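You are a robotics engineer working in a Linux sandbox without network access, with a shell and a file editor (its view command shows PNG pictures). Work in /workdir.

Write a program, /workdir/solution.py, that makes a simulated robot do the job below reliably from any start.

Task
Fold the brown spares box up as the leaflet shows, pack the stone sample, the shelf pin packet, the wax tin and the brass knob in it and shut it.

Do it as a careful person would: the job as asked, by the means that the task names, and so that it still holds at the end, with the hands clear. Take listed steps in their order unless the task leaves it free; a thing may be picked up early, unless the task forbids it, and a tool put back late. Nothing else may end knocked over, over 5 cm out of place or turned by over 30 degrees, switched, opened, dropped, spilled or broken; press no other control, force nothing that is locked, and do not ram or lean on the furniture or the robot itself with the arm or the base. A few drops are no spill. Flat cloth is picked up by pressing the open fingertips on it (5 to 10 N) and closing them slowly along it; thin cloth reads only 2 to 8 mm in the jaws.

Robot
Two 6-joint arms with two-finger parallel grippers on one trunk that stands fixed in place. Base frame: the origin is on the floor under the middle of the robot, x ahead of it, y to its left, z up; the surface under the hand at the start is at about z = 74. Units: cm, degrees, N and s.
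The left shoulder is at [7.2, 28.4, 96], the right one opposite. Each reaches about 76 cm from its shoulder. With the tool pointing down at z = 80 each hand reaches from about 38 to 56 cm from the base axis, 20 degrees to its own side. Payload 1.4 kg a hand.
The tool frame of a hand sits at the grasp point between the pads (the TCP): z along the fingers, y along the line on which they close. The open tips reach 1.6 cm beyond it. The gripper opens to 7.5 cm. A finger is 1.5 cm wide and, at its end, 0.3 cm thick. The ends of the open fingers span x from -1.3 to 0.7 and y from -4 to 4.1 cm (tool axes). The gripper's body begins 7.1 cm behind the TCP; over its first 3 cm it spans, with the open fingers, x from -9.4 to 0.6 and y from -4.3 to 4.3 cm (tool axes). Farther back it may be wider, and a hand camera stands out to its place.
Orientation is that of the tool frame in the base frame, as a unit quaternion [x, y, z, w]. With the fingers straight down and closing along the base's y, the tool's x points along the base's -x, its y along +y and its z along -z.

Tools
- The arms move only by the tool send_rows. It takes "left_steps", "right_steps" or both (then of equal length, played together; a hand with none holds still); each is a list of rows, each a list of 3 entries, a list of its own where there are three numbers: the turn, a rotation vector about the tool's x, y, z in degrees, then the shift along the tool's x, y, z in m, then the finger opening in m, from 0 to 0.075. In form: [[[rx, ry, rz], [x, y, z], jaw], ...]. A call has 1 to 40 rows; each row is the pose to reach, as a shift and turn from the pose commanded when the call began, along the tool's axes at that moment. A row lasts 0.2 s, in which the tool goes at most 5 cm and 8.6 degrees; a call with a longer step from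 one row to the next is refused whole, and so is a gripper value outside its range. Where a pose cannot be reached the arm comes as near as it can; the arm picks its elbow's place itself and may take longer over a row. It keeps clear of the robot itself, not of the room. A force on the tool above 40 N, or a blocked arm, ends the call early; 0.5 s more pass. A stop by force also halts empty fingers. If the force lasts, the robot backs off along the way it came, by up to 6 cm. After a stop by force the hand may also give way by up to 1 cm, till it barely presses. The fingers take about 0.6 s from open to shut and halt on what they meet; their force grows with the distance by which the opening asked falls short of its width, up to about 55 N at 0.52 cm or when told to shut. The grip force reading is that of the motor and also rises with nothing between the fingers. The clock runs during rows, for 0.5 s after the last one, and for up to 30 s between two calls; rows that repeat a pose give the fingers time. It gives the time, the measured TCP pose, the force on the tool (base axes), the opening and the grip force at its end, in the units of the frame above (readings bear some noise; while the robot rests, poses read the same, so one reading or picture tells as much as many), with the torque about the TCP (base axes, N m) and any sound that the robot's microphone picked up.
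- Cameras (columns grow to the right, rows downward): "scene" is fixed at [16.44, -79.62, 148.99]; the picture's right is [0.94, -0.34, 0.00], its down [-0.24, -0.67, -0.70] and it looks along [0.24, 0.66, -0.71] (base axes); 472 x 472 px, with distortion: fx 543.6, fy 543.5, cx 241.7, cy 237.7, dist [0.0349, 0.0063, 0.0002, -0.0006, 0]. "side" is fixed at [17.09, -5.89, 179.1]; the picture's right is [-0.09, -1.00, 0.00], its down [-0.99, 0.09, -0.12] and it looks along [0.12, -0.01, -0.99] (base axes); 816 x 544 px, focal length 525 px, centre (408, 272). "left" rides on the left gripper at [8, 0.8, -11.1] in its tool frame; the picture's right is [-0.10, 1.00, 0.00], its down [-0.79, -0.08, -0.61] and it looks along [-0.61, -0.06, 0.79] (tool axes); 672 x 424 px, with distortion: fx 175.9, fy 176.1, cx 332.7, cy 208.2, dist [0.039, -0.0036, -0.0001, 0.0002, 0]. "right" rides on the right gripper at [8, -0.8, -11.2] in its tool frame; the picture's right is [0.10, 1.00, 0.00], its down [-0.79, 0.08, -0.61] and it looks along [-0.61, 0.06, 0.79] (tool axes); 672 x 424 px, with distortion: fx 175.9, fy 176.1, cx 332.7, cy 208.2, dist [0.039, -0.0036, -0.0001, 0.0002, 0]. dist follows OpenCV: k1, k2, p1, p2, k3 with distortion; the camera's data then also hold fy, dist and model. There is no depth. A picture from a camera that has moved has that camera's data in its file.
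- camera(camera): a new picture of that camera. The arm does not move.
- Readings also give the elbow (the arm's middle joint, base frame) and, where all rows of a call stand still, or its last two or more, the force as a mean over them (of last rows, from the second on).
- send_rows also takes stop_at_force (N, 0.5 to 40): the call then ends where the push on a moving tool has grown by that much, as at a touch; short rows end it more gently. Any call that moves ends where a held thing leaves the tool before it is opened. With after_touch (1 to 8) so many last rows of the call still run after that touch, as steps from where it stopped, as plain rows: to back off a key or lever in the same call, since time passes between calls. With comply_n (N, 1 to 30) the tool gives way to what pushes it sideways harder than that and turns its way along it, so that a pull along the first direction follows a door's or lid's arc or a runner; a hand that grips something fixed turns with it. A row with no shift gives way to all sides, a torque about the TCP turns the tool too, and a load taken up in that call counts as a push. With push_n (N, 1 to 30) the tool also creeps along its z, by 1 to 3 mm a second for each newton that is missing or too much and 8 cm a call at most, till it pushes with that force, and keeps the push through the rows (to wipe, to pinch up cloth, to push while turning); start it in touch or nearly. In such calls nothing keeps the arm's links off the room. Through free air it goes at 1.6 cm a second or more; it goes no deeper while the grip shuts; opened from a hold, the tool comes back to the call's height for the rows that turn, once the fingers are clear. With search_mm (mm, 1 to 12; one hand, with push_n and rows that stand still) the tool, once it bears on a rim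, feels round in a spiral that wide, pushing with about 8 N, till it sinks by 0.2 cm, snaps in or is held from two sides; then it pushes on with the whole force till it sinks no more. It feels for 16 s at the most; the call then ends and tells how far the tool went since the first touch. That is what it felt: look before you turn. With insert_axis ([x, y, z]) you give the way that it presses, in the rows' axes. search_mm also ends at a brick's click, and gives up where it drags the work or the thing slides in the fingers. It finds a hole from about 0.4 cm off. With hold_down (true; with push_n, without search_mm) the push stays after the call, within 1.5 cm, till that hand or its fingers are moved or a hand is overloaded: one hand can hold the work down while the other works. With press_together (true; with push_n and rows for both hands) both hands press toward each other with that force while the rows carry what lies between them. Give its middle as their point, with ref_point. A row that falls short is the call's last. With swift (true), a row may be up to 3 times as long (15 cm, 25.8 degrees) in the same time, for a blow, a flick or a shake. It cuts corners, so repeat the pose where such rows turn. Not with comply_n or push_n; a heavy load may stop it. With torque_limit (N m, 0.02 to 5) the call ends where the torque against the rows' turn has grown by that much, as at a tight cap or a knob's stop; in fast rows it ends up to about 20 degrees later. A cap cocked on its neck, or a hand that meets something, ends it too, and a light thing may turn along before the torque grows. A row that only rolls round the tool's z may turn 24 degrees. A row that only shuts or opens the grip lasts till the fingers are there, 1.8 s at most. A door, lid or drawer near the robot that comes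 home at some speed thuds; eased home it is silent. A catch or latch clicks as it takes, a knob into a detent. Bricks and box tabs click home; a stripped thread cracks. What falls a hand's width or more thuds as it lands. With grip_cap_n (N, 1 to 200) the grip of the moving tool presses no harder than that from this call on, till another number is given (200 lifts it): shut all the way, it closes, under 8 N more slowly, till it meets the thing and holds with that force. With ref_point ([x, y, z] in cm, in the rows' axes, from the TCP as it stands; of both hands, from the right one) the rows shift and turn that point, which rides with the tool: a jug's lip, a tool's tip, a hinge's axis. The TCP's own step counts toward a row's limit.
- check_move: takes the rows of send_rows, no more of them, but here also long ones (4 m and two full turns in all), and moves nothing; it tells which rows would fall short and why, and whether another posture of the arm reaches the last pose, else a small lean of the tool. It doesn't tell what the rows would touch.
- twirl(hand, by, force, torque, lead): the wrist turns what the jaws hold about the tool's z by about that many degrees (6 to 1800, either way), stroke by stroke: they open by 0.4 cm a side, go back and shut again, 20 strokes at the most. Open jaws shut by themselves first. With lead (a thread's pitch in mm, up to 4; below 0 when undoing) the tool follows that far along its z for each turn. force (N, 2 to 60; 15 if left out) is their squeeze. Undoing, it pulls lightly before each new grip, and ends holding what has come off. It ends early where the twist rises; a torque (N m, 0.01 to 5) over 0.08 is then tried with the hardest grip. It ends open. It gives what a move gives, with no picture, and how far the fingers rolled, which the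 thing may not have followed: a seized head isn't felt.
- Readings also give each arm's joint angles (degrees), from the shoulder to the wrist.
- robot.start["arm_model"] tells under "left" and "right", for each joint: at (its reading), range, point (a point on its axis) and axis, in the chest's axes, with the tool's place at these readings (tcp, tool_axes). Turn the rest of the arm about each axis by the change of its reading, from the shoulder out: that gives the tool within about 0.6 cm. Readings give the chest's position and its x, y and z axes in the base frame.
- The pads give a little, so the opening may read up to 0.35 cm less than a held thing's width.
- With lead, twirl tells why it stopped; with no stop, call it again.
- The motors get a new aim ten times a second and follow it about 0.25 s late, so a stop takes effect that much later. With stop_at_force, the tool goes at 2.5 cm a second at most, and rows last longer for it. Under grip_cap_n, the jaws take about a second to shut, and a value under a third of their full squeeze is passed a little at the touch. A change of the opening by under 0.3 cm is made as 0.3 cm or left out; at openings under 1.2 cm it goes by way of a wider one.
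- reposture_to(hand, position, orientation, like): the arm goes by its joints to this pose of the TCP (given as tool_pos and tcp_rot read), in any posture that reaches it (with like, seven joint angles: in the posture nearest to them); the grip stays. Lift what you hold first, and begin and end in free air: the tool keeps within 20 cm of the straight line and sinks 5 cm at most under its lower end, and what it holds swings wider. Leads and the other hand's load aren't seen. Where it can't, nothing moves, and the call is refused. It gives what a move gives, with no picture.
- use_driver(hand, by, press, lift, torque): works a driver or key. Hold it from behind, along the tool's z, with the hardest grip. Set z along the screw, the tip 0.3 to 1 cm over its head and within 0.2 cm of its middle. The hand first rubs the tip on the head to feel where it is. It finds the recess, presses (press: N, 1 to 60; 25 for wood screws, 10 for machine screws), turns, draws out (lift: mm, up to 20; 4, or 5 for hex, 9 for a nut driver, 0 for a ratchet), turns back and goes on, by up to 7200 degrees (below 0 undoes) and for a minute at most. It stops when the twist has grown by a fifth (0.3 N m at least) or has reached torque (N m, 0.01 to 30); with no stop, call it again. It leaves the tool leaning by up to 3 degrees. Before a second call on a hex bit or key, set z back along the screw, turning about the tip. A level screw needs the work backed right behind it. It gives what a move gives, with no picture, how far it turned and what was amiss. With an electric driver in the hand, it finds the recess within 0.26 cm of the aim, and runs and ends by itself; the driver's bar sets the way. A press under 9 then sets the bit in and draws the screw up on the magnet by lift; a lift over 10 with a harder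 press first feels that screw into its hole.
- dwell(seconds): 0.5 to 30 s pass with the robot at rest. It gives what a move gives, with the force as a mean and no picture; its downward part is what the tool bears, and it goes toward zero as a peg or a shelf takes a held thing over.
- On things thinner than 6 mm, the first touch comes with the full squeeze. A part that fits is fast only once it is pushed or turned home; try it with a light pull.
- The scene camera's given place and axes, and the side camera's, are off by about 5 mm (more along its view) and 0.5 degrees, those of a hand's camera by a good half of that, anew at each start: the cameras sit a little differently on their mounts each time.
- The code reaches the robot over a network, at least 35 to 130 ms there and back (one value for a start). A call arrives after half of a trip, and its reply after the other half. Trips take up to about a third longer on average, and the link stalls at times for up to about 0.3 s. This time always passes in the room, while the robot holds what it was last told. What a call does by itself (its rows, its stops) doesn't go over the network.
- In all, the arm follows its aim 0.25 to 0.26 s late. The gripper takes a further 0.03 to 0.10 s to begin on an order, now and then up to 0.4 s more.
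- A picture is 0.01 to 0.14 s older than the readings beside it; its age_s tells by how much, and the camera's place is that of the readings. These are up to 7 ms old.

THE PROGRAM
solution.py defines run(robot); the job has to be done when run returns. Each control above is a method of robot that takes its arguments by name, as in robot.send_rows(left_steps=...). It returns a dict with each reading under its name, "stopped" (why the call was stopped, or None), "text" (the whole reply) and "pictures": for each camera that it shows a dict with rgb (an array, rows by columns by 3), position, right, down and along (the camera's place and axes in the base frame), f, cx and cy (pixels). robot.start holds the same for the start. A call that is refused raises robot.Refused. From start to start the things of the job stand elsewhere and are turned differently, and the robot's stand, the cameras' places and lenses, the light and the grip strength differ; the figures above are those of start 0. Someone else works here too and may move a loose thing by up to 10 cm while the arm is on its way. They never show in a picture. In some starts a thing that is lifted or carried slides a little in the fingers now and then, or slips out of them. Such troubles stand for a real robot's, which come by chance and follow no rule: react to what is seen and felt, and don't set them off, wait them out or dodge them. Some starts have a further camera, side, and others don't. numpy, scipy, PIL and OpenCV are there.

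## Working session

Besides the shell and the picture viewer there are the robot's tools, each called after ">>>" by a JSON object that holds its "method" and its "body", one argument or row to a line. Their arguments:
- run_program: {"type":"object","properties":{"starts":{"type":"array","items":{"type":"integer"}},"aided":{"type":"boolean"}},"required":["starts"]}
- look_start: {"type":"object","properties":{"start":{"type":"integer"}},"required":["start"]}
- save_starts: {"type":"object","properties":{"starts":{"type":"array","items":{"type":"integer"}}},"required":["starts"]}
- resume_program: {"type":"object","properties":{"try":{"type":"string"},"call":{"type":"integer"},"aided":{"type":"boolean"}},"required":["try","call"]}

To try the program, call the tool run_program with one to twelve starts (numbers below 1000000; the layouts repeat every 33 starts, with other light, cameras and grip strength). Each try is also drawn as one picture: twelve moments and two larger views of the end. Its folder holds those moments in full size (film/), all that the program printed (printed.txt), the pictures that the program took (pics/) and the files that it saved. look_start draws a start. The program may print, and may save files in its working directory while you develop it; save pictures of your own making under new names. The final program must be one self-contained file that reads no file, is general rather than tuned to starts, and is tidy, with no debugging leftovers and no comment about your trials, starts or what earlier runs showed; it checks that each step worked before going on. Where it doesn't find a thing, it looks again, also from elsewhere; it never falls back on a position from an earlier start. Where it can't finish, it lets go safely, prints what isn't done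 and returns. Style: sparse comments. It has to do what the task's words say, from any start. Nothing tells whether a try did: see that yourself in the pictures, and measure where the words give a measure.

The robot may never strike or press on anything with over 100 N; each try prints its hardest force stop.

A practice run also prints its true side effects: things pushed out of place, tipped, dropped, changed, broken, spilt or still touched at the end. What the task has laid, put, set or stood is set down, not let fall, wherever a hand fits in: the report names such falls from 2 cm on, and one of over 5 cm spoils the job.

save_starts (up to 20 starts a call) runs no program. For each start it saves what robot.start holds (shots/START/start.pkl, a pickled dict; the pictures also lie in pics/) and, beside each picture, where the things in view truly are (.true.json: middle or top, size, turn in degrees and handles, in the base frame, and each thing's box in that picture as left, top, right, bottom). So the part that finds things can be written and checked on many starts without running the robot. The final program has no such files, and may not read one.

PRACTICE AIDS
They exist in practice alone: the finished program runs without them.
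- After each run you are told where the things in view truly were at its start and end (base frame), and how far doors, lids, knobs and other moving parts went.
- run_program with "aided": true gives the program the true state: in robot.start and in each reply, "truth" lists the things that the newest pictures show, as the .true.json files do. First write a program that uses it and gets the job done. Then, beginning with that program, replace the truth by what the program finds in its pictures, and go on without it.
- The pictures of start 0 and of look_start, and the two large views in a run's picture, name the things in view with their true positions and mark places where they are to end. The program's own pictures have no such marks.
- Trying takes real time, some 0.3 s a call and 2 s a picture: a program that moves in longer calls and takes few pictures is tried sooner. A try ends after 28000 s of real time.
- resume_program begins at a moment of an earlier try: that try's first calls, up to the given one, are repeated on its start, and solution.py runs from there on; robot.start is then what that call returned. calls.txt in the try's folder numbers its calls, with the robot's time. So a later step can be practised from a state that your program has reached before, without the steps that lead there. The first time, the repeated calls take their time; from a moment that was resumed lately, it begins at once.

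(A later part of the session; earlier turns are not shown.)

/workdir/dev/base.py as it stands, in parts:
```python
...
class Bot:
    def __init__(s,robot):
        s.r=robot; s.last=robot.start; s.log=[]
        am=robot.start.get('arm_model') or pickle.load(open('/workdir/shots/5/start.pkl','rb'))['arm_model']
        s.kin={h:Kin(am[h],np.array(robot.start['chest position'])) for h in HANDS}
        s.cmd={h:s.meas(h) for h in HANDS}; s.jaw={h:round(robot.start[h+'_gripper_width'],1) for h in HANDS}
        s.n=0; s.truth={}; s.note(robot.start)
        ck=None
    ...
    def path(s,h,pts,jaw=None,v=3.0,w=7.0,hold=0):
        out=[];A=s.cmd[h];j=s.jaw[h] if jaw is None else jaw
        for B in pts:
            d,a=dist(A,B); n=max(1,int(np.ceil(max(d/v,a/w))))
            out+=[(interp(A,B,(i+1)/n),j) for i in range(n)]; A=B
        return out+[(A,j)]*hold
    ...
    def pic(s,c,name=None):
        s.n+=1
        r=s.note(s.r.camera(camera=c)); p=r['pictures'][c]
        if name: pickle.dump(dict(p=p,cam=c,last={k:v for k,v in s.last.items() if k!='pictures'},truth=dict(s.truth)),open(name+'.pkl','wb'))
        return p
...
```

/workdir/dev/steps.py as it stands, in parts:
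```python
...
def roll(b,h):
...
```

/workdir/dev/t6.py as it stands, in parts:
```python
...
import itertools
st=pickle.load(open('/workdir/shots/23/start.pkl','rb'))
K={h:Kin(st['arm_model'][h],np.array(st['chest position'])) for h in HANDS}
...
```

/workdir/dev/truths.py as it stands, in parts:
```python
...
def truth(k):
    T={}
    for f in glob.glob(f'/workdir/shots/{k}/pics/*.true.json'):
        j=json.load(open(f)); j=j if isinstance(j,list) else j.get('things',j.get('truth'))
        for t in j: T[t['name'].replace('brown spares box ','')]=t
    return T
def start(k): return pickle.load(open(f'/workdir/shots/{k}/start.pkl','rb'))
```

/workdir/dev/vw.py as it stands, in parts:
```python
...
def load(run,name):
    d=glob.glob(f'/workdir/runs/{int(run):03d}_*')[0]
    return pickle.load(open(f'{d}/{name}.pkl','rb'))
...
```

```bash
mkdir -p /workdir/src; cd /workdir/src; cat > a_geometry.py <<'E'
"""Folds the spares box from its flat blank, packs the four things in it and shuts it.

Lengths are in cm, angles in degrees. The box frame lies under the middle of the box's floor,
with X from the front wall to the lid, Y across and Z up.
"""
from collections import namedtuple
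from functools import lru_cache

import cv2
import numpy as np
from scipy.optimize import least_squares
from scipy.spatial.transform import Rotation

cv2.setNumThreads(1)

HANDS = ('left', 'right')
SIDE = {'left': 1, 'right': -1}
OTHER = {'left': 'right', 'right': 'left'}
TABLE = 74.0


class Trouble(Exception):
    """A step did not go as it should."""


class Unreachable(Trouble):
    """A planned move is out of reach or too near the robot's body."""


# ---------------------------------------------------------------- geometry

inv, norm = np.linalg.inv, np.linalg.norm


def sin(a):
    return np.sin(np.radians(a))


def cos(a):
    return np.cos(np.radians(a))


def wrap(a, period=360):
    return (a + period / 2) % period - period / 2


def turn(v):
    """Rotation matrix of a rotation vector."""
    return cv2.Rodrigues(np.radians(np.asarray(v, float)))[0]


def turn_of(R):
    return np.degrees(Rotation.from_matrix(R).as_rotvec())


def rx(a):
    return turn((a, 0, 0))


def ry(a):
    return turn((0, a, 0))


def rz(a):
    return turn((0, 0, a))


def pose(R=None, p=(0, 0, 0)):
    P = np.eye(4)
    if R is not None:
        P[:3, :3] = R
    P[:3, 3] = p
    return P


def shift(x=0, y=0, z=0):
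    return pose(None, (x, y, z))


def about(R, p):
    return pose(R, p - R @ np.asarray(p, float))


def flat(x, y, yaw):
    return pose(rz(yaw), (x, y, TABLE))


def yaw_of(P):
    return np.degrees(np.arctan2(P[1, 0], P[0, 0]))


def apply(P, points):
    return np.asarray(points, float) @ P[:3, :3].T + P[:3, 3]


def blend(A, B, k):
    return pose(turn(k * turn_of(B[:3, :3] @ A[:3, :3].T)) @ A[:3, :3], A[:3, 3] + k * (B[:3, 3] - A[:3, 3]))


def apart(A, B):
    return norm(A[:3, 3] - B[:3, 3]), norm(turn_of(B[:3, :3] @ A[:3, :3].T))


def squared_up(M):
    u, _, vt = np.linalg.svd(np.asarray(M, float))
    return u @ vt


def sweep(a, b, step):
    return np.linspace(a, b, int(np.ceil(abs(b - a) / step)) + 1)


# ---------------------------------------------------------------- the blank

CARD = 0.16
Panel = namedtuple('Panel', 'parent outline pivot axis')


def mirrored(outline):
    return [(x, -y) for x, y in outline][::-1]


def across(*half):
    return list(half) + mirrored(half)


def blank_panels():
    panels = {
        'floor': Panel(None, across((6.95, 10.1), (-6.95, 10.1)), (0, 0), (0, 0)),
        'front': Panel('floor', across((-6.95, 10.1), (-12.2, 10.1)), (-6.95, 0), (0, 1)),
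        'top': Panel('front', across((-12.2, 9.9), (-12.66, 9.9)), (-12.2, 0), (0, 1)),
        'inner': Panel('top', across((-12.66, 9.9), (-17.76, 9.6)), (-12.66, 0), (0, 1)),
        'back': Panel('floor', across((12.2, 10.1), (6.95, 10.1)), (6.95, 0), (0, -1)),
        'lid': Panel('back', across((25.35, 9.75), (12.2, 9.75)), (12.2, 0), (0, -1)),
        'flap': Panel('lid', across((29.85, 8.1), (25.35, 9.25)), (25.35, 0), (0, -1)),
    }
    side = [(-6.75, 10.1), (6.75, 10.1), (6.75, 15.3), (-6.75, 15.3)]
    front_ear = [(-6.75, 10.4), (-6.75, 15.15), (-10.7, 15.15), (-12.6, 14.2), (-12.6, 10.4)]
    back_ear = [(6.75, 10.4), (12.45, 10.4), (12.45, 14.2), (10.55, 15.15), (6.75, 15.15)]
    wing = [(12.7, 9.75), (24.85, 9.75), (23.2, 14.2), (17.6, 14.2), (15.9, 13.35), (14.4, 12.35), (13.3, 11.25)]
    for hand, g in SIDE.items():
        own = list if g > 0 else mirrored
        panels[hand + ' side'] = Panel('floor', own(side), (0, g * 10.1), (g, 0))
        panels[hand + ' front ear'] = Panel(hand + ' side', own(front_ear), (-6.75, g * 12), (0, 1))
        panels[hand + ' back ear'] = Panel(hand + ' side', own(back_ear), (6.75, g * 12), (0, -1))
        panels[hand + ' wing'] = Panel('lid', own(wing), (18, g * 9.75), (g, 0))
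    return panels


PANELS = blank_panels()
NAMES = list(PANELS)


def frames(angles):
    """Each panel's pose in the box frame; points of the flat blank are its local coordinates."""
    out = {'floor': np.eye(4)}
    for name, p in list(PANELS.items())[1:]:
        a = angles.get(name, 0)
        out[name] = out[p.parent] @ about(turn((a * p.axis[0], a * p.axis[1], 0)), (*p.pivot, CARD / 2))
    return out


def hangs_on(name, hinge):
    return name is not None and (name == hinge or hangs_on(PANELS[name].parent, hinge))


def outline_tables():
    bounds = np.zeros((len(NAMES), 7, 3))
    samples = []
    for k, p in enumerate(PANELS.values()):
        corners = np.array(p.outline, float)
        for i, (a, b) in enumerate(zip(corners, np.roll(corners, -1, 0))):
            d = (b - a) / norm(b - a)
            out = np.array([d[1], -d[0]])
            bounds[k, i] = (*out, -out @ a)
            n = int(round(norm(b - a) / 0.8))
            samples += [(k, *(a + (b - a) * (j + 0.5) / n), *d, *out) for j in range(n)]
    samples = np.array(samples)
    return bounds, samples[:, 0].astype(int), samples[:, 1:3], samples[:, 3:5], samples[:, 5:7]


BOUNDS, EDGE_PANEL, EDGE_POINT, EDGE_ALONG, EDGE_OUT = outline_tables()
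MOVES = {hinge: np.array([hangs_on(n, hinge) for n in NAMES]) for hinge in NAMES}
CORNERS = [np.c_[p.outline, np.full(len(p.outline), CARD / 2)] for p in PANELS.values()]
E
cat > b_arm.py <<'E'


# ---------------------------------------------------------------- the arms

JOINTS = [0, 1, 3, 4, 5, 6]
TIP = shift(z=1.6)
DOWN = ry(180)
FRICTION_LAG = np.array([0.07, 0.2, 0.23, 0.7, 0.55, 0.65])
# Balls (x, y, z, radius) round the gripper, in the frame of the fingertips.
BALLS = np.array([[8.9, 0, -13.8, 2.3], [0, 0, -1, 2.5]]
                 + [[x, y, -6.6, 4.3] for x in (-8.4, -2) for y in (-3.5, 0, 3.5)]
                 + [[-4.4, 0, z, 3.4] for z in range(-12, -22, -3)] + [[x, 0, -14, 1.4] for x in (0, 3, 6)])


@lru_cache(None)
def gripper_parts(jaw):
    """Corners of the gripper's convex parts, in the frame of the fingertips."""
    parts = []
    for g in (1, -1):
        for span in (((0, -0.6), (4.5, -4.5)), ((4.5, -4.5), (6.2, -9.4), (8, -9.4))):
            parts.append([(x, g * (jaw / 2 + t), -d) for d, wide in span for x in (0.7, wide)
                          for t in (0, 0.3 + 0.26 * d)])
    parts.append([(x, y, z) for x in (-9.4, 0.7) for y in (-4.3, 4.3) for z in (-8, -10.5)])
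    parts.append([(-4.4 + 2.9 * cos(a), 2.9 * sin(a), z) for a in range(0, 360, 45) for z in (-10.5, -21)])
    parts.append([(x, y, z) for x, z in ((7, -14), (10, -14), (8.6, -12.4), (8.6, -15.4)) for y in (-2, 2)])
    return [np.array(p, float) for p in parts]


def gripper_corners(jaw):
    return np.concatenate(gripper_parts(round(jaw, 1)))


class Arm:
    """Kinematics, calibration and row planning of one arm. Poses are those of the fingertips."""

    def __init__(self, hand, start):
        model, chest = start['arm_model'][hand], np.array(start['chest position'])
        self.hand = hand
        self.zero = np.array(model['at'])[JOINTS]
        self.limits = np.array(model['range'], float)[JOINTS]
        self.points = np.array(model['point'])[JOINTS] + chest
        axes = np.array(model['axis'])[JOINTS]
        self.axes = axes / norm(axes, axis=1)[:, None]
        self.tool = pose(squared_up(np.transpose(model['tool_axes'])), model['tcp'] + chest)
        # joint offsets (6), camera shift and turn (6), shoulder shift and yaw (4)
        self.errors = np.zeros(16)
        self.jaw = start[hand + '_gripper_width']
        self.read(start)
        self.resync()

    def read(self, reply):
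        h = self.hand
        self.q = np.array(reply[h + '_joint angles'])[JOINTS]
        self.reading = pose(Rotation.from_quat(reply[h + '_tcp_rot']).as_matrix(), reply[h + '_tool_pos'])
        self.force = np.array(reply[h + '_force'])
        self.width = reply[h + '_gripper_width']

    def resync(self):
        self.sent, self.q_sent, self.aim = self.reading, self.q, self.now()
        self.heading, self.offset = np.zeros(6), np.zeros(3)

    def chain(self, q):
        A, axes, points = np.eye(4), [], []
        for axis, point, angle in zip(self.axes, self.points, q - self.zero):
            axes.append(A[:3, :3] @ axis)
            points.append(apply(A, point))
            A = A @ about(turn(axis * angle), point)
        return A @ self.tool, np.array(axes), np.array(points)

    def shoulder(self, errors):
        return shift(*errors[12:15]) @ about(rz(errors[15]), self.points[0])

    def true_tool(self, q, reading, errors):
        return self.shoulder(errors) @ self.chain(q + errors[:6])[0] @ inv(self.chain(q)[0]) @ reading

    def true_camera(self, q, reading, camera, errors):
        mount = pose(turn(errors[9:12]), errors[6:9])
        return self.true_tool(q, reading, errors) @ inv(reading) @ camera @ mount

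    def now(self):
        return self.true_tool(self.q, self.reading, self.errors) @ TIP

    def solve(self, P, q):
        """Joint readings that bring the fingertips to P, searched from q."""
        goal, bias = inv(self.shoulder(self.errors)) @ P @ inv(TIP), self.errors[:6]
        for _ in range(30):
            C, axes, points = self.chain(q + bias)
            miss = np.r_[goal[:3, 3] - C[:3, 3], 15 * np.radians(turn_of(goal[:3, :3] @ C[:3, :3].T))]
            if norm(miss) < 0.01:
                break
            J = np.vstack([np.cross(axes, C[:3, 3] - points).T, 15 * axes.T])
            step = np.linalg.solve(J.T @ J + np.eye(6), J.T @ miss)
            step *= min(1, 0.4 / abs(step).max())
            q = np.clip(q + np.degrees(step), self.limits[:, 0] + 1, self.limits[:, 1] - 1)
        if norm(miss) > 0.05:
            raise Unreachable(f'the {self.hand} hand cannot reach {P[:3, 3].round(1)}')
        if self.room(q) < 0.6:
            raise Unreachable(f'the {self.hand} hand would meet the robot at {P[:3, 3].round(1)}')
        return q

    def room(self, q):
        """Clearance of hand and wrist from the beam that carries the arms."""
        C, _, points = self.chain(q)
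        centres = np.r_[apply(C @ TIP, BALLS[:, :3]), points[3:5]]
        d = np.c_[centres[:, 0] - 15.4, np.maximum(79.6 - centres[:, 2], centres[:, 2] - 85.5)]
        return (norm(np.maximum(d, 0), axis=1) + np.minimum(d.max(1), 0) - np.r_[BALLS[:, 3], 5.6, 5.1]).min()

    def plan(self, way, speed, spin, jaw_speed):
        """Rows of (fingertip pose, joint readings, jaw) along straight lines through (pose, jaw) waypoints."""
        A, jaw, q, rows = shift(*self.offset) @ self.aim, self.jaw, self.q_sent, []
        for B, to_jaw in way:
            B, to_jaw = shift(*self.offset) @ B, jaw if to_jaw is None else to_jaw
            d, a = apart(A, B)
            n = max(1, int(np.ceil(max(d / speed, a / spin, abs(to_jaw - jaw) / jaw_speed) - 1e-6)))
            for k in np.arange(1, n + 1) / n:
                P = blend(A, B, k)
                q = self.solve(P, q)
                rows.append((P, q, jaw + (to_jaw - jaw) * k))
            A, jaw = B, to_jaw
        return rows

    def command(self, row):
        """The TCP pose to send for a row, leading each joint by its friction."""
        P, q, self.jaw = row
        self.heading = np.clip(self.heading + (q - self.q_sent) / 0.15, -1, 1)
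        self.q_sent, self.aim = q, shift(*-self.offset) @ P
        return self.chain(q + FRICTION_LAG * self.heading)[0]

    def miss(self):
        return self.aim[:3, 3] - self.now()[:3, 3]

    def trim(self, gain=1.0, limit=2.0):
        offset = self.offset + gain * self.miss()
        self.offset = offset * min(1, limit / max(norm(offset), 1e-6))

    def silhouette(self):
        """Convex point sets that cover gripper and arm."""
        P, points = self.now(), self.chain(self.q)[2]
        cube = np.array([(x, y, z) for x in (-1, 1) for y in (-1, 1) for z in (-1, 1)])
        links = [np.r_[a + 4 * cube, b + 4 * cube] for a, b in zip(points[:4], points[1:5])]
        return [apply(P, part) for part in gripper_parts(round(self.width, 1))], links
E
cat > c_vision.py <<'E'


# ---------------------------------------------------------------- pictures

def camera_pose(picture):
    return pose(squared_up(np.transpose([picture['right'], picture['down'], picture['along']])), picture['position'])


class View:
    """An undistorted picture as colour cues, measured against the colour of the table."""

    def __init__(self, picture, camera, hidden=(), white=None):
        self.camera = camera
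        self.f = np.array([picture['f'], picture.get('fy', picture['f'])])
        self.centre = np.array([picture['cx'], picture['cy']])
        K = np.array([[self.f[0], 0, self.centre[0]], [0, self.f[1], self.centre[1]], [0, 0, 1]])
        rgb = np.dstack([picture['rgb'], np.ones_like(picture['rgb'][..., 0])]).astype(np.float32)
        rgb = cv2.undistort(rgb, K, np.array(picture.get('dist', np.zeros(5)), float))
        known = (rgb[..., 3] > 0.99).astype(np.uint8)
        for points in hidden:
            self.paint(known, points, 0)
        self.known = cv2.erode(known, np.ones((7, 7), np.uint8), borderValue=0).astype(np.float32)
        r, g, b = np.log(cv2.GaussianBlur(rgb[..., :3], (0, 0), 0.7) + 3).transpose(2, 0, 1)
        self.cues = np.dstack([r - g, g - b, (r + g + b) / 3])
        self.white = self.table_colour() if white is None else white
        self.cues -= self.white
        card = np.clip(self.cues[..., 0] / 0.21 + self.cues[..., 1] / 0.53, -0.1, 1.1)
        sure = self.known * np.clip((self.cues[..., 2] + self.white[2] - 2.6) / 0.6, 0, 1)
        self.vote = cv2.resize(np.clip(4 * card - 2, -1, 1) * sure, None, fx=0.5, fy=0.5, interpolation=cv2.INTER_AREA)
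        slopes = [cv2.Sobel(cv2.GaussianBlur(m, (0, 0), 0.6), cv2.CV_32F, *d, scale=1 / 8)
                  for m in (card, self.cues[..., 2]) for d in ((1, 0), (0, 1))]
        self.slopes = np.dstack(slopes) * self.known[..., None]

    def local(self, points):
        return (np.asarray(points, float) - self.camera[:3, 3]) @ self.camera[:3, :3]

    def pixels(self, points):
        c = self.local(points)
        return self.centre + self.f * c[..., :2] / np.maximum(c[..., 2:], 1e-3)

    def rays(self, pixels):
        xy = (pixels - self.centre) / self.f
        return np.concatenate([xy, np.ones_like(xy[..., :1])], -1) @ self.camera[:3, :3].T

    def paint(self, canvas, points, value, scale=1.0):
        """Fills the outline of a convex solid."""
        c = self.local(points)
        ahead = c[:, 2] > 1.5
        if not ahead.any():
            return
        a, b = c[ahead][:, None], c[~ahead][None]
        c = np.r_[c[ahead], (a + (b - a) * (a[..., 2:] - 1.5) / (a[..., 2:] - b[..., 2:])).reshape(-1, 3)]
        uv = (self.centre + 0.5 + self.f * c[:, :2] / c[:, 2:]) * scale - 0.5
        cv2.fillConvexPoly(canvas, cv2.convexHull(np.round(uv * 16).astype(np.int32)), value, cv2.LINE_8, 4)

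    @staticmethod
    def pick(image, pixels):
        uv = np.atleast_3d(pixels).astype(np.float32)
        return cv2.remap(image, uv[..., 0], uv[..., 1], cv2.INTER_LINEAR)

    def from_above(self, image, points):
        return self.pick(image, np.where(self.local(points)[..., 2:] > 1, self.pixels(points), -9).clip(-9, 9999))

    def table_colour(self):
        grid = np.dstack(np.meshgrid(np.arange(28, 62.0), np.arange(-50, 50.0), TABLE))
        cues = self.from_above(self.cues, grid)[self.from_above(self.known, grid) > 0.99]
        if len(cues) < 100:
            return np.float32([0.05, 0.19, 5.1])
        cues = cues[cues[:, 2] >= np.percentile(cues[:, 2], 40)]
        cues = cues[cues[:, 0] < np.percentile(cues[:, 0], 20) + 0.07]
        unclipped = cues[cues[:, 2] < 5.4]
        return np.median(unclipped if len(unclipped) > 50 else cues, 0)


# ---------------------------------------------------------------- fitting the box to pictures

Edges = namedtuple('Edges', 'panel point pixel normal rim weight')


def placed(box, angles):
    return box @ np.array(list(frames(angles).values()))


def first_hits(panels, origin, rays):
    """Index (-1 for none) and depth of the first panel on each ray."""
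    o = np.einsum('pi,pij->pj', origin - panels[:, :3, 3], panels[:, :3, :3])
    d = rays @ panels[:, :3, :3]
    t = (CARD / 2 - o[:, 2:]) / (d[..., 2] + 1e-9)
    xy = o[:, None, :2] + t[..., None] * d[..., :2]
    inside = (BOUNDS[..., :2] @ xy.transpose(0, 2, 1) + BOUNDS[..., 2:]).max(1) <= 0
    t = np.where(inside & (t > 0), t, 1e6)
    depth = t.min(0)
    return np.where(depth < 1e6, t.argmin(0), -1), depth


def visible_edges(view, panels, among=None):
    """The model's edge points that the view should show, against the background (rim) or other card."""
    keep = np.flatnonzero(np.ones(len(EDGE_PANEL)) if among is None else among[EDGE_PANEL])
    k = EDGE_PANEL[keep]
    R = panels[k, :3, :3]
    point = np.einsum('nij,nj->ni', R[..., :2], EDGE_POINT[keep]) + R[..., 2] * CARD / 2 + panels[k, :3, 3]
    along, out = (np.einsum('nij,nj->ni', R[..., :2], v[keep]) for v in (EDGE_ALONG, EDGE_OUT))
    sight = np.cross(along, point - view.camera[:3, 3])
    point += R[..., 2] * CARD * 0.4 * np.tanh(3 * (sight * R[..., 2]).sum(1) / ((sight * out).sum(1) + 1e-9))[:, None]
    pixel, depth = view.pixels(point), view.local(point)[:, 2]
    tangent = (view.pixels(point + 0.1 * along) - pixel) * 8
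    length = norm(tangent, axis=1) + 1e-9
    normal = np.c_[tangent[:, 1], -tangent[:, 0]] / length[:, None]
    normal *= np.sign(((view.pixels(point + 0.1 * out) - pixel) * normal).sum(1))[:, None]
    ok = (depth > 3) & (view.pick(view.known, pixel.clip(-9, 9999)[None])[0] > 0.99)
    k, point, pixel, depth, normal, length = (v[ok] for v in (k, point, pixel, depth, normal, length))
    probes = pixel + np.array([-2, 2, 4.0])[:, None, None] * normal
    hit, far = (v.reshape(3, -1) for v in first_hits(panels, view.camera[:3, 3], view.rays(probes).reshape(-1, 3)))
    rim = hit[1] < 0
    bend = abs((panels[k, :3, 2] * panels[hit[1], :3, 2]).sum(1))
    ok = (hit[0] == k) & (hit[1] == hit[2]) & (hit[1] != k) & (far[1] > depth - 0.8)
    ok &= rim | (bend < 0.85) | (far[1] > depth + 2)
    weight = np.minimum(length, 8) / 8 * np.where(rim | (far[1] > depth + 1), 1, 0.5)
    return Edges(*(v[ok] for v in (k, point, pixel, normal, rim, weight)))


def edge_strength(view, edges, steps):
    g = view.pick(view.slopes, edges.pixel[:, None] + steps[:, None] * edges.normal[:, None])
    card, light = ((g[..., i:i + 2] * edges.normal[:, None]).sum(-1) for i in (0, 2))
    return np.where(edges.rim[:, None], -card / 0.16, abs(light) / 0.05)


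def area_score(views, panels):
    total = 0
    for view in views:
        canvas = np.zeros(view.vote.shape, np.uint8)
        for P, corners in zip(panels, CORNERS):
            view.paint(canvas, apply(P, corners), 1, 0.5)
        total += cv2.mean(view.vote, canvas)[0] * cv2.countNonZero(canvas)
    return total


def edge_score(views, panels, among=None):
    total = 0
    for view in views:
        edges = visible_edges(view, panels, among)
        if len(edges.panel):
            strength = edge_strength(view, edges, np.arange(-2, 2.1)) * [0.7, 0.9, 1, 0.9, 0.7]
            total += edges.weight @ (strength.max(1).clip(0, 1) - 0.4)
    return total


def climb(score, start, steps, rounds=3):
    """Pattern search for the best score."""
    x, steps = np.array(start, float), np.diag(np.array(steps, float))
    best = score(x)
    for _ in range(rounds):
        for _ in range(8):
            before = best
            for d in np.r_[steps, -steps]:
                s = score(x + d)
                if s > best:
                    best, x = s, x + d
            if best == before:
                break
        steps = steps / 2
    return x, best


def refine(views, box, angles, hinges, box_sd, camera_sd, reach):
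    """Draws the model's edges onto those in the pictures; the cameras may give a little too."""
    angles, n = dict(angles), 6 + len(hinges)
    sd = np.r_[box_sd, [15] * len(hinges), np.tile(np.repeat(camera_sd, 3), len(views))]
    moved, support = np.zeros(len(sd)), np.zeros((len(NAMES), 2))
    for r in reach:
        panels, rows, misses, weights = placed(box, angles), [], [], []
        support[:] = 0
        for i, view in enumerate(views):
            e = visible_edges(view, panels)
            if not len(e.panel):
                continue
            steps = np.arange(-r - 1, r + 1.1, 0.5)
            g = edge_strength(view, e, steps)
            peak = (np.minimum(g, 1 + 0.1 * g) * np.exp(-0.3 * (steps / r) ** 2)).argmax(1)
            near = g * (abs(steps - steps[peak, None]) <= 2)
            w = np.maximum(near - 0.6 * near.max(1, keepdims=True), 0) + 1e-9
            miss, found = w @ steps / w.sum(1), near.max(1) > 0.4
            c, m = view.local(e.point), e.normal * view.f
            pull = np.c_[m, -(m * c[:, :2]).sum(1) / c[:, 2]] / c[:, 2:] @ view.camera[:3, :3].T
            J = np.zeros((len(miss), len(sd)))
            J[:, :6] = np.c_[pull, np.radians(np.cross(e.point - box[:3, 3], pull))]
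            for j, name in enumerate(hinges):
                P, p = panels[NAMES.index(name)], PANELS[name]
                speed = np.cross(P[:3, :2] @ p.axis, e.point - apply(P, (*p.pivot, CARD / 2)))
                J[:, 6 + j] = np.radians((speed * pull).sum(1)) * MOVES[name][e.panel]
            J[:, n + 6 * i:n + 6 * i + 6] = -np.c_[pull, np.radians(np.cross(e.point - view.camera[:3, 3], pull))]
            rows.append(J), misses.append(miss), weights.append(e.weight * found * np.where(e.rim, 1, 0.6))
            np.add.at(support, e.panel, np.c_[e.weight * found * (abs(miss) < 1.8), e.weight])
        if not rows:
            break
        J, miss, weight = (np.concatenate(v) for v in (rows, misses, weights))
        step = np.zeros(len(sd))
        for scale in np.maximum([r / 2, r / 3, r / 4, r / 4], 1):
            w = weight / (1 + ((miss - J @ step) / scale) ** 2) ** 2 / scale ** 2
            step = np.linalg.solve((J.T * w) @ J + np.diag(sd ** -2.0), (J.T * w) @ miss - moved / sd ** 2)
        moved += step
        box = pose(turn(step[3:6]) @ box[:3, :3], box[:3, 3] + step[:3])
        for name, d in zip(hinges, step[6:]):
            angles[name] = angles.get(name, 0) + d
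        for view, d in zip(views, step[n:].reshape(-1, 6)):
            view.camera = pose(turn(d[3:]) @ view.camera[:3, :3], view.camera[:3, 3] + d[:3])
    return box, angles, dict(zip(NAMES, support))


ON_TABLE = (2, 2, 0.02, 0.3, 0.3, 6)


def fit_box(views, box, angles, spans):
    """Pose and crease angles from a guess. spans gives, for each crease that is sought, its range."""
    angles = dict(angles)

    def scan(name, candidates):
        def score(a):
            panels = placed(box, {**angles, name: a})
            return edge_score(views, panels, MOVES[name]) + area_score(views, panels) / 25 - abs(a - angles[name]) / 40
        angles[name] = max(candidates, key=score)

    for name in spans:
        angles.setdefault(name, 0)
    for size in (1.0, 0.5):
        x, _ = climb(lambda x: area_score(views, placed(box @ pose(rz(x[2]), (x[0], x[1], 0)), angles)),
                     (0, 0, 0), (size, size, 3 * size))
        box = box @ pose(rz(x[2]), (x[0], x[1], 0))
        for name, (low, high) in spans.items():
            scan(name, sweep(low, high, 4))
        box, angles, support = refine(views, box, angles, list(spans), ON_TABLE, (0.1, 0.25), (6, 4, 3))
    return box, angles, support
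E
cd /workdir; cat > dev/mk.sh <<'E'
#!/bin/sh
cat /workdir/src/[a-z]_*.py > /workdir/dev/job.py
E
chmod +x dev/mk.sh; dev/mk.sh; ls runs/0{19,2[2-9],3[0-9]}_*/*.pkl | sed 's/runs\///;s/_start23//;s/.pkl//' | tr '\n' ' '
```

```text
019/e1 019/e2 019/e3 019/e4 019/f1 019/f2 019/f3 022/sleft 022/sright 023/abort 023/f1 023/f2 023/f3 024/f125 024/f95 024/p1 024/p2 025/abort 025/f4 026/f3 026/f4 026/f5 027/f3 027/f4 027/f5 028/f3 028/f4 028/f5 028/p1 028/p2 029/abort 030/map 032/end 032/g1 032/g2 032/g3 032/g4 032/wleft 032/wright 033/h1 033/h2 033/s3 033/s4 033/s64 033/s76 034/abort 034/h1 034/h2 034/wleft 034/wright 036/s1 036/s2 036/s3 036/s4 037/a1 037/a2 038/abort 
```

```bash
cd /workdir; cat > dev/tools.py <<'E'
import sys,pickle,glob,time,numpy as np,cv2
sys.path.insert(0,'/workdir/dev')
import job
from job import *
np.set_printoptions(precision=2,suppress=True,linewidth=170)
TN={'front wall':'front','wall top':'top','inner wall':'inner','back wall':'back','lid flap':'flap','left lid wing':'left wing','right lid wing':'right wing'}
def true_box(truth):
    t=truth['brown spares box']; return flat(*t['centre'][:2],t['yaw']+90)
def true_angles(truth): return {TN.get(n,n):t['now'] for n,t in truth.items() if 'now' in t}
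def short(n): return ''.join(w[0] for w in n.split()).upper() if ' ' in n else n
def fmt(A,names=None): return ' '.join(f'{short(n)}:{A.get(n,0):.0f}' for n in (names if names is not None else A))
def draw(view,pic,box,angles):
    K=np.array([[view.f[0],0,view.centre[0]],[0,view.f[1],view.centre[1]],[0,0,1]])
    im=cv2.undistort(np.ascontiguousarray(pic['rgb'][:,:,::-1]),K,np.array(pic.get('dist',np.zeros(5)),float))
    im[view.known<.5]=im[view.known<.5]//2+np.uint8([40,0,0])
    if box is not None:
        e=visible_edges(view,placed(box,angles))
        for p,r in zip(e.pixel,e.rim): cv2.circle(im,(int(p[0]*16),int(p[1]*16)),16,(0,255,0) if r else (255,255,0),-1,cv2.LINE_AA,4)
    return im
def sheet(ims,cols,out='/workdir/v/a.png',scale=1):
    h=max(i.shape[0] for i in ims);w=max(i.shape[1] for i in ims)
    ims=[cv2.copyMakeBorder(i,0,h-i.shape[0],0,w-i.shape[1],0) for i in ims]
    while len(ims)%cols: ims.append(np.zeros_like(ims[0]))
    S=np.vstack([np.hstack(ims[i:i+cols]) for i in range(0,len(ims),cols)])
    if scale!=1: S=cv2.resize(S,None,fx=scale,fy=scale,interpolation=cv2.INTER_CUBIC if scale>1 else cv2.INTER_AREA)
    cv2.imwrite(out,S)
E
cat > dev/t12.py <<'E'
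from tools import *
import arm as old
st=pickle.load(open(glob.glob('/workdir/runs/011_*')[0]+'/cal.st','rb')); s0=pickle.load(open('/workdir/shots/23/start.pkl','rb'))
g=np.random.default_rng(1); ims=[]
for nm in '019/e1 019/e3 019/f1 019/f3 022/sleft 023/f1 024/p2 026/f5 027/f5 028/p2 033/s3 033/s64 036/s1 036/s2 036/s4 037/a1'.split():
    d=pickle.load(open(glob.glob(f'/workdir/runs/{nm[:3]}_*')[0]+nm[3:]+'.pkl','rb')); h=d['cam']
    if h not in HANDS: continue
    arms={k:Arm(k,s0) for k in HANDS}
    for k,a in arms.items(): a.errors=st['cal'][k].x; a.read(d['last'])
    a=arms[h]; o=arms[OTHER[h]].silhouette()
    t0=time.time(); v=View(d['p'],a.true_camera(a.q,a.reading,camera_pose(d['p']),a.errors),a.silhouette()[0]+o[0]+o[1]); t1=time.time()
    B=true_box(d['truth']); A=true_angles(d['truth']); free=[n for n in A if abs(A[n])>12 and n not in('top','inner')][-6:]
    G={n:A[n]+(g.normal()*8 if n in free else 0) for n in A}
    b,F,sup=fit_box([v],B@pose(rz(g.normal()*3),(g.normal(),g.normal(),0)),G,{n:(G[n]-25,G[n]+25) for n in free})
    D=inv(B)@b; print(nm,h[0],f'{t1-t0:.2f} {time.time()-t1:.2f}s',D[:3,3],round(yaw_of(D),1),' '.join(f'{short(n)}:{A[n]:.0f}{F[n]-A[n]:+.0f}({sup[n][0]:.0f}/{sup[n][1]:.0f})' for n in free))
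    im=draw(v,d['p'],b,F)[:300,60:612].copy(); cv2.putText(im,nm,(3,14),0,.5,(0,255,255),1); ims.append(im)
sheet(ims[:12],3,scale=.9)
E
python3 dev/t12.py
```

```text
019/e3 r 0.06 0.20s [-0.09 -0.09  0.  ] 1.4 LFE:68-1(11/15) LBE:83+2(12/13) front:34-0(17/18) RS:82+0(13/20) RFE:82+0(11/13) RBE:83-2(6/7)
019/f1 l 0.03 0.20s [ 0.05 -0.2  -0.  ] 0.7 LFE:82+6(8/11) LBE:83-0(13/15) front:48+0(9/16) RS:88+0(3/4) RFE:86+2(4/4) RBE:83-1(8/9)
019/f3 l 0.02 0.21s [ 0.13 -0.01  0.  ] 0.7 LFE:82+0(6/10) LBE:83+1(16/16) front:48+1(9/12) RS:88+2(6/7) RFE:86+19(7/10) RBE:83+0(9/10)
022/sleft l 0.01 0.19s [-0.09 -0.04 -0.  ] -0.3 LS:152-1(27/31) LFE:-31-0(8/10) LBE:-31+0(2/3) RS:96+1(13/14) RFE:-41-0(17/17) RBE:-42-5(0/0)
023/f1 l 0.02 0.19s [ 0.16 -0.07  0.  ] 0.4 LFE:90-3(4/12) LBE:82+0(14/18) front:90-1(6/6) RS:89+2(6/6) RFE:90-12(0/0) RBE:82-0(7/10)
024/p2 l 0.01 0.20s [-0.05 -0.14  0.  ] 0.4 LFE:86-2(13/14) LBE:84+1(14/15) front:27+0(6/10) RS:86+1(7/7) RFE:86+11(4/5) RBE:84-0(10/11)
026/f5 l 0.01 0.20s [-0.09 -0.09  0.  ] 0.4 LFE:86+11(2/5) LBE:84+0(11/11) front:51+1(7/7) RS:87+1(6/7) RFE:87+10(0/4) RBE:84-0(9/10)
027/f5 l 0.01 0.19s [-0.05 -0.18  0.01] 0.1 LFE:90+19(6/9) LBE:83+1(10/11) front:90-0(3/3) RS:88+2(7/8) RFE:90+13(1/5) RBE:83-0(8/10)
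028/p2 l 0.01 0.21s [-0.07  0.    0.  ] 0.7 LFE:86-0(7/13) LBE:84+0(12/13) front:26+1(6/11) RS:85-0(8/9) RFE:87+15(3/4) RBE:84+0(9/12)
033/s3 r 0.02 0.21s [ 0.21 -0.07  0.  ] 0.8 lid:76-0(3/3) RS:89+1(21/23) RFE:90-8(6/7) RBE:86+24(0/0) RW:88+3(13/13) flap:103+10(10/10)
033/s64 r 0.01 0.21s [0.11 0.45 0.  ] 0.1 lid:50+20(5/12) RS:89-8(18/39) RFE:90-16(5/11) RBE:86+1(4/5) RW:88+2(21/28) flap:104-43(2/7)
036/s1 r 0.01 0.21s [0.31 0.17 0.01] 0.2 lid:63+0(3/4) RS:89-21(0/0) RFE:90+22(6/9) RBE:88-3(0/0) RW:88+24(6/13) flap:65-1(22/24)
036/s2 r 0.02 0.34s [14.4  19.95  0.  ] 42.0 lid:69+20(1/23) RS:89+9(0/5) RFE:90+8(0/0) RBE:88-1(0/0) RW:88+0(0/1) flap:106+5(0/0)
036/s4 r 0.02 0.21s [ 0.19 -0.08  0.  ] 0.6 lid:94-1(20/22) RS:90-7(15/18) RFE:90-1(2/8) RBE:88-1(0/0) RW:88-24(10/14) flap:87-9(4/4)
037/a1 l 0.02 0.20s [ 0.15  0.09 -0.  ] 0.3 LFE:90+16(4/6) LBE:83+0(12/12) front:90+1(8/8) RS:88+3(7/7) RFE:90+24(5/5) RBE:83+0(5/6)
```

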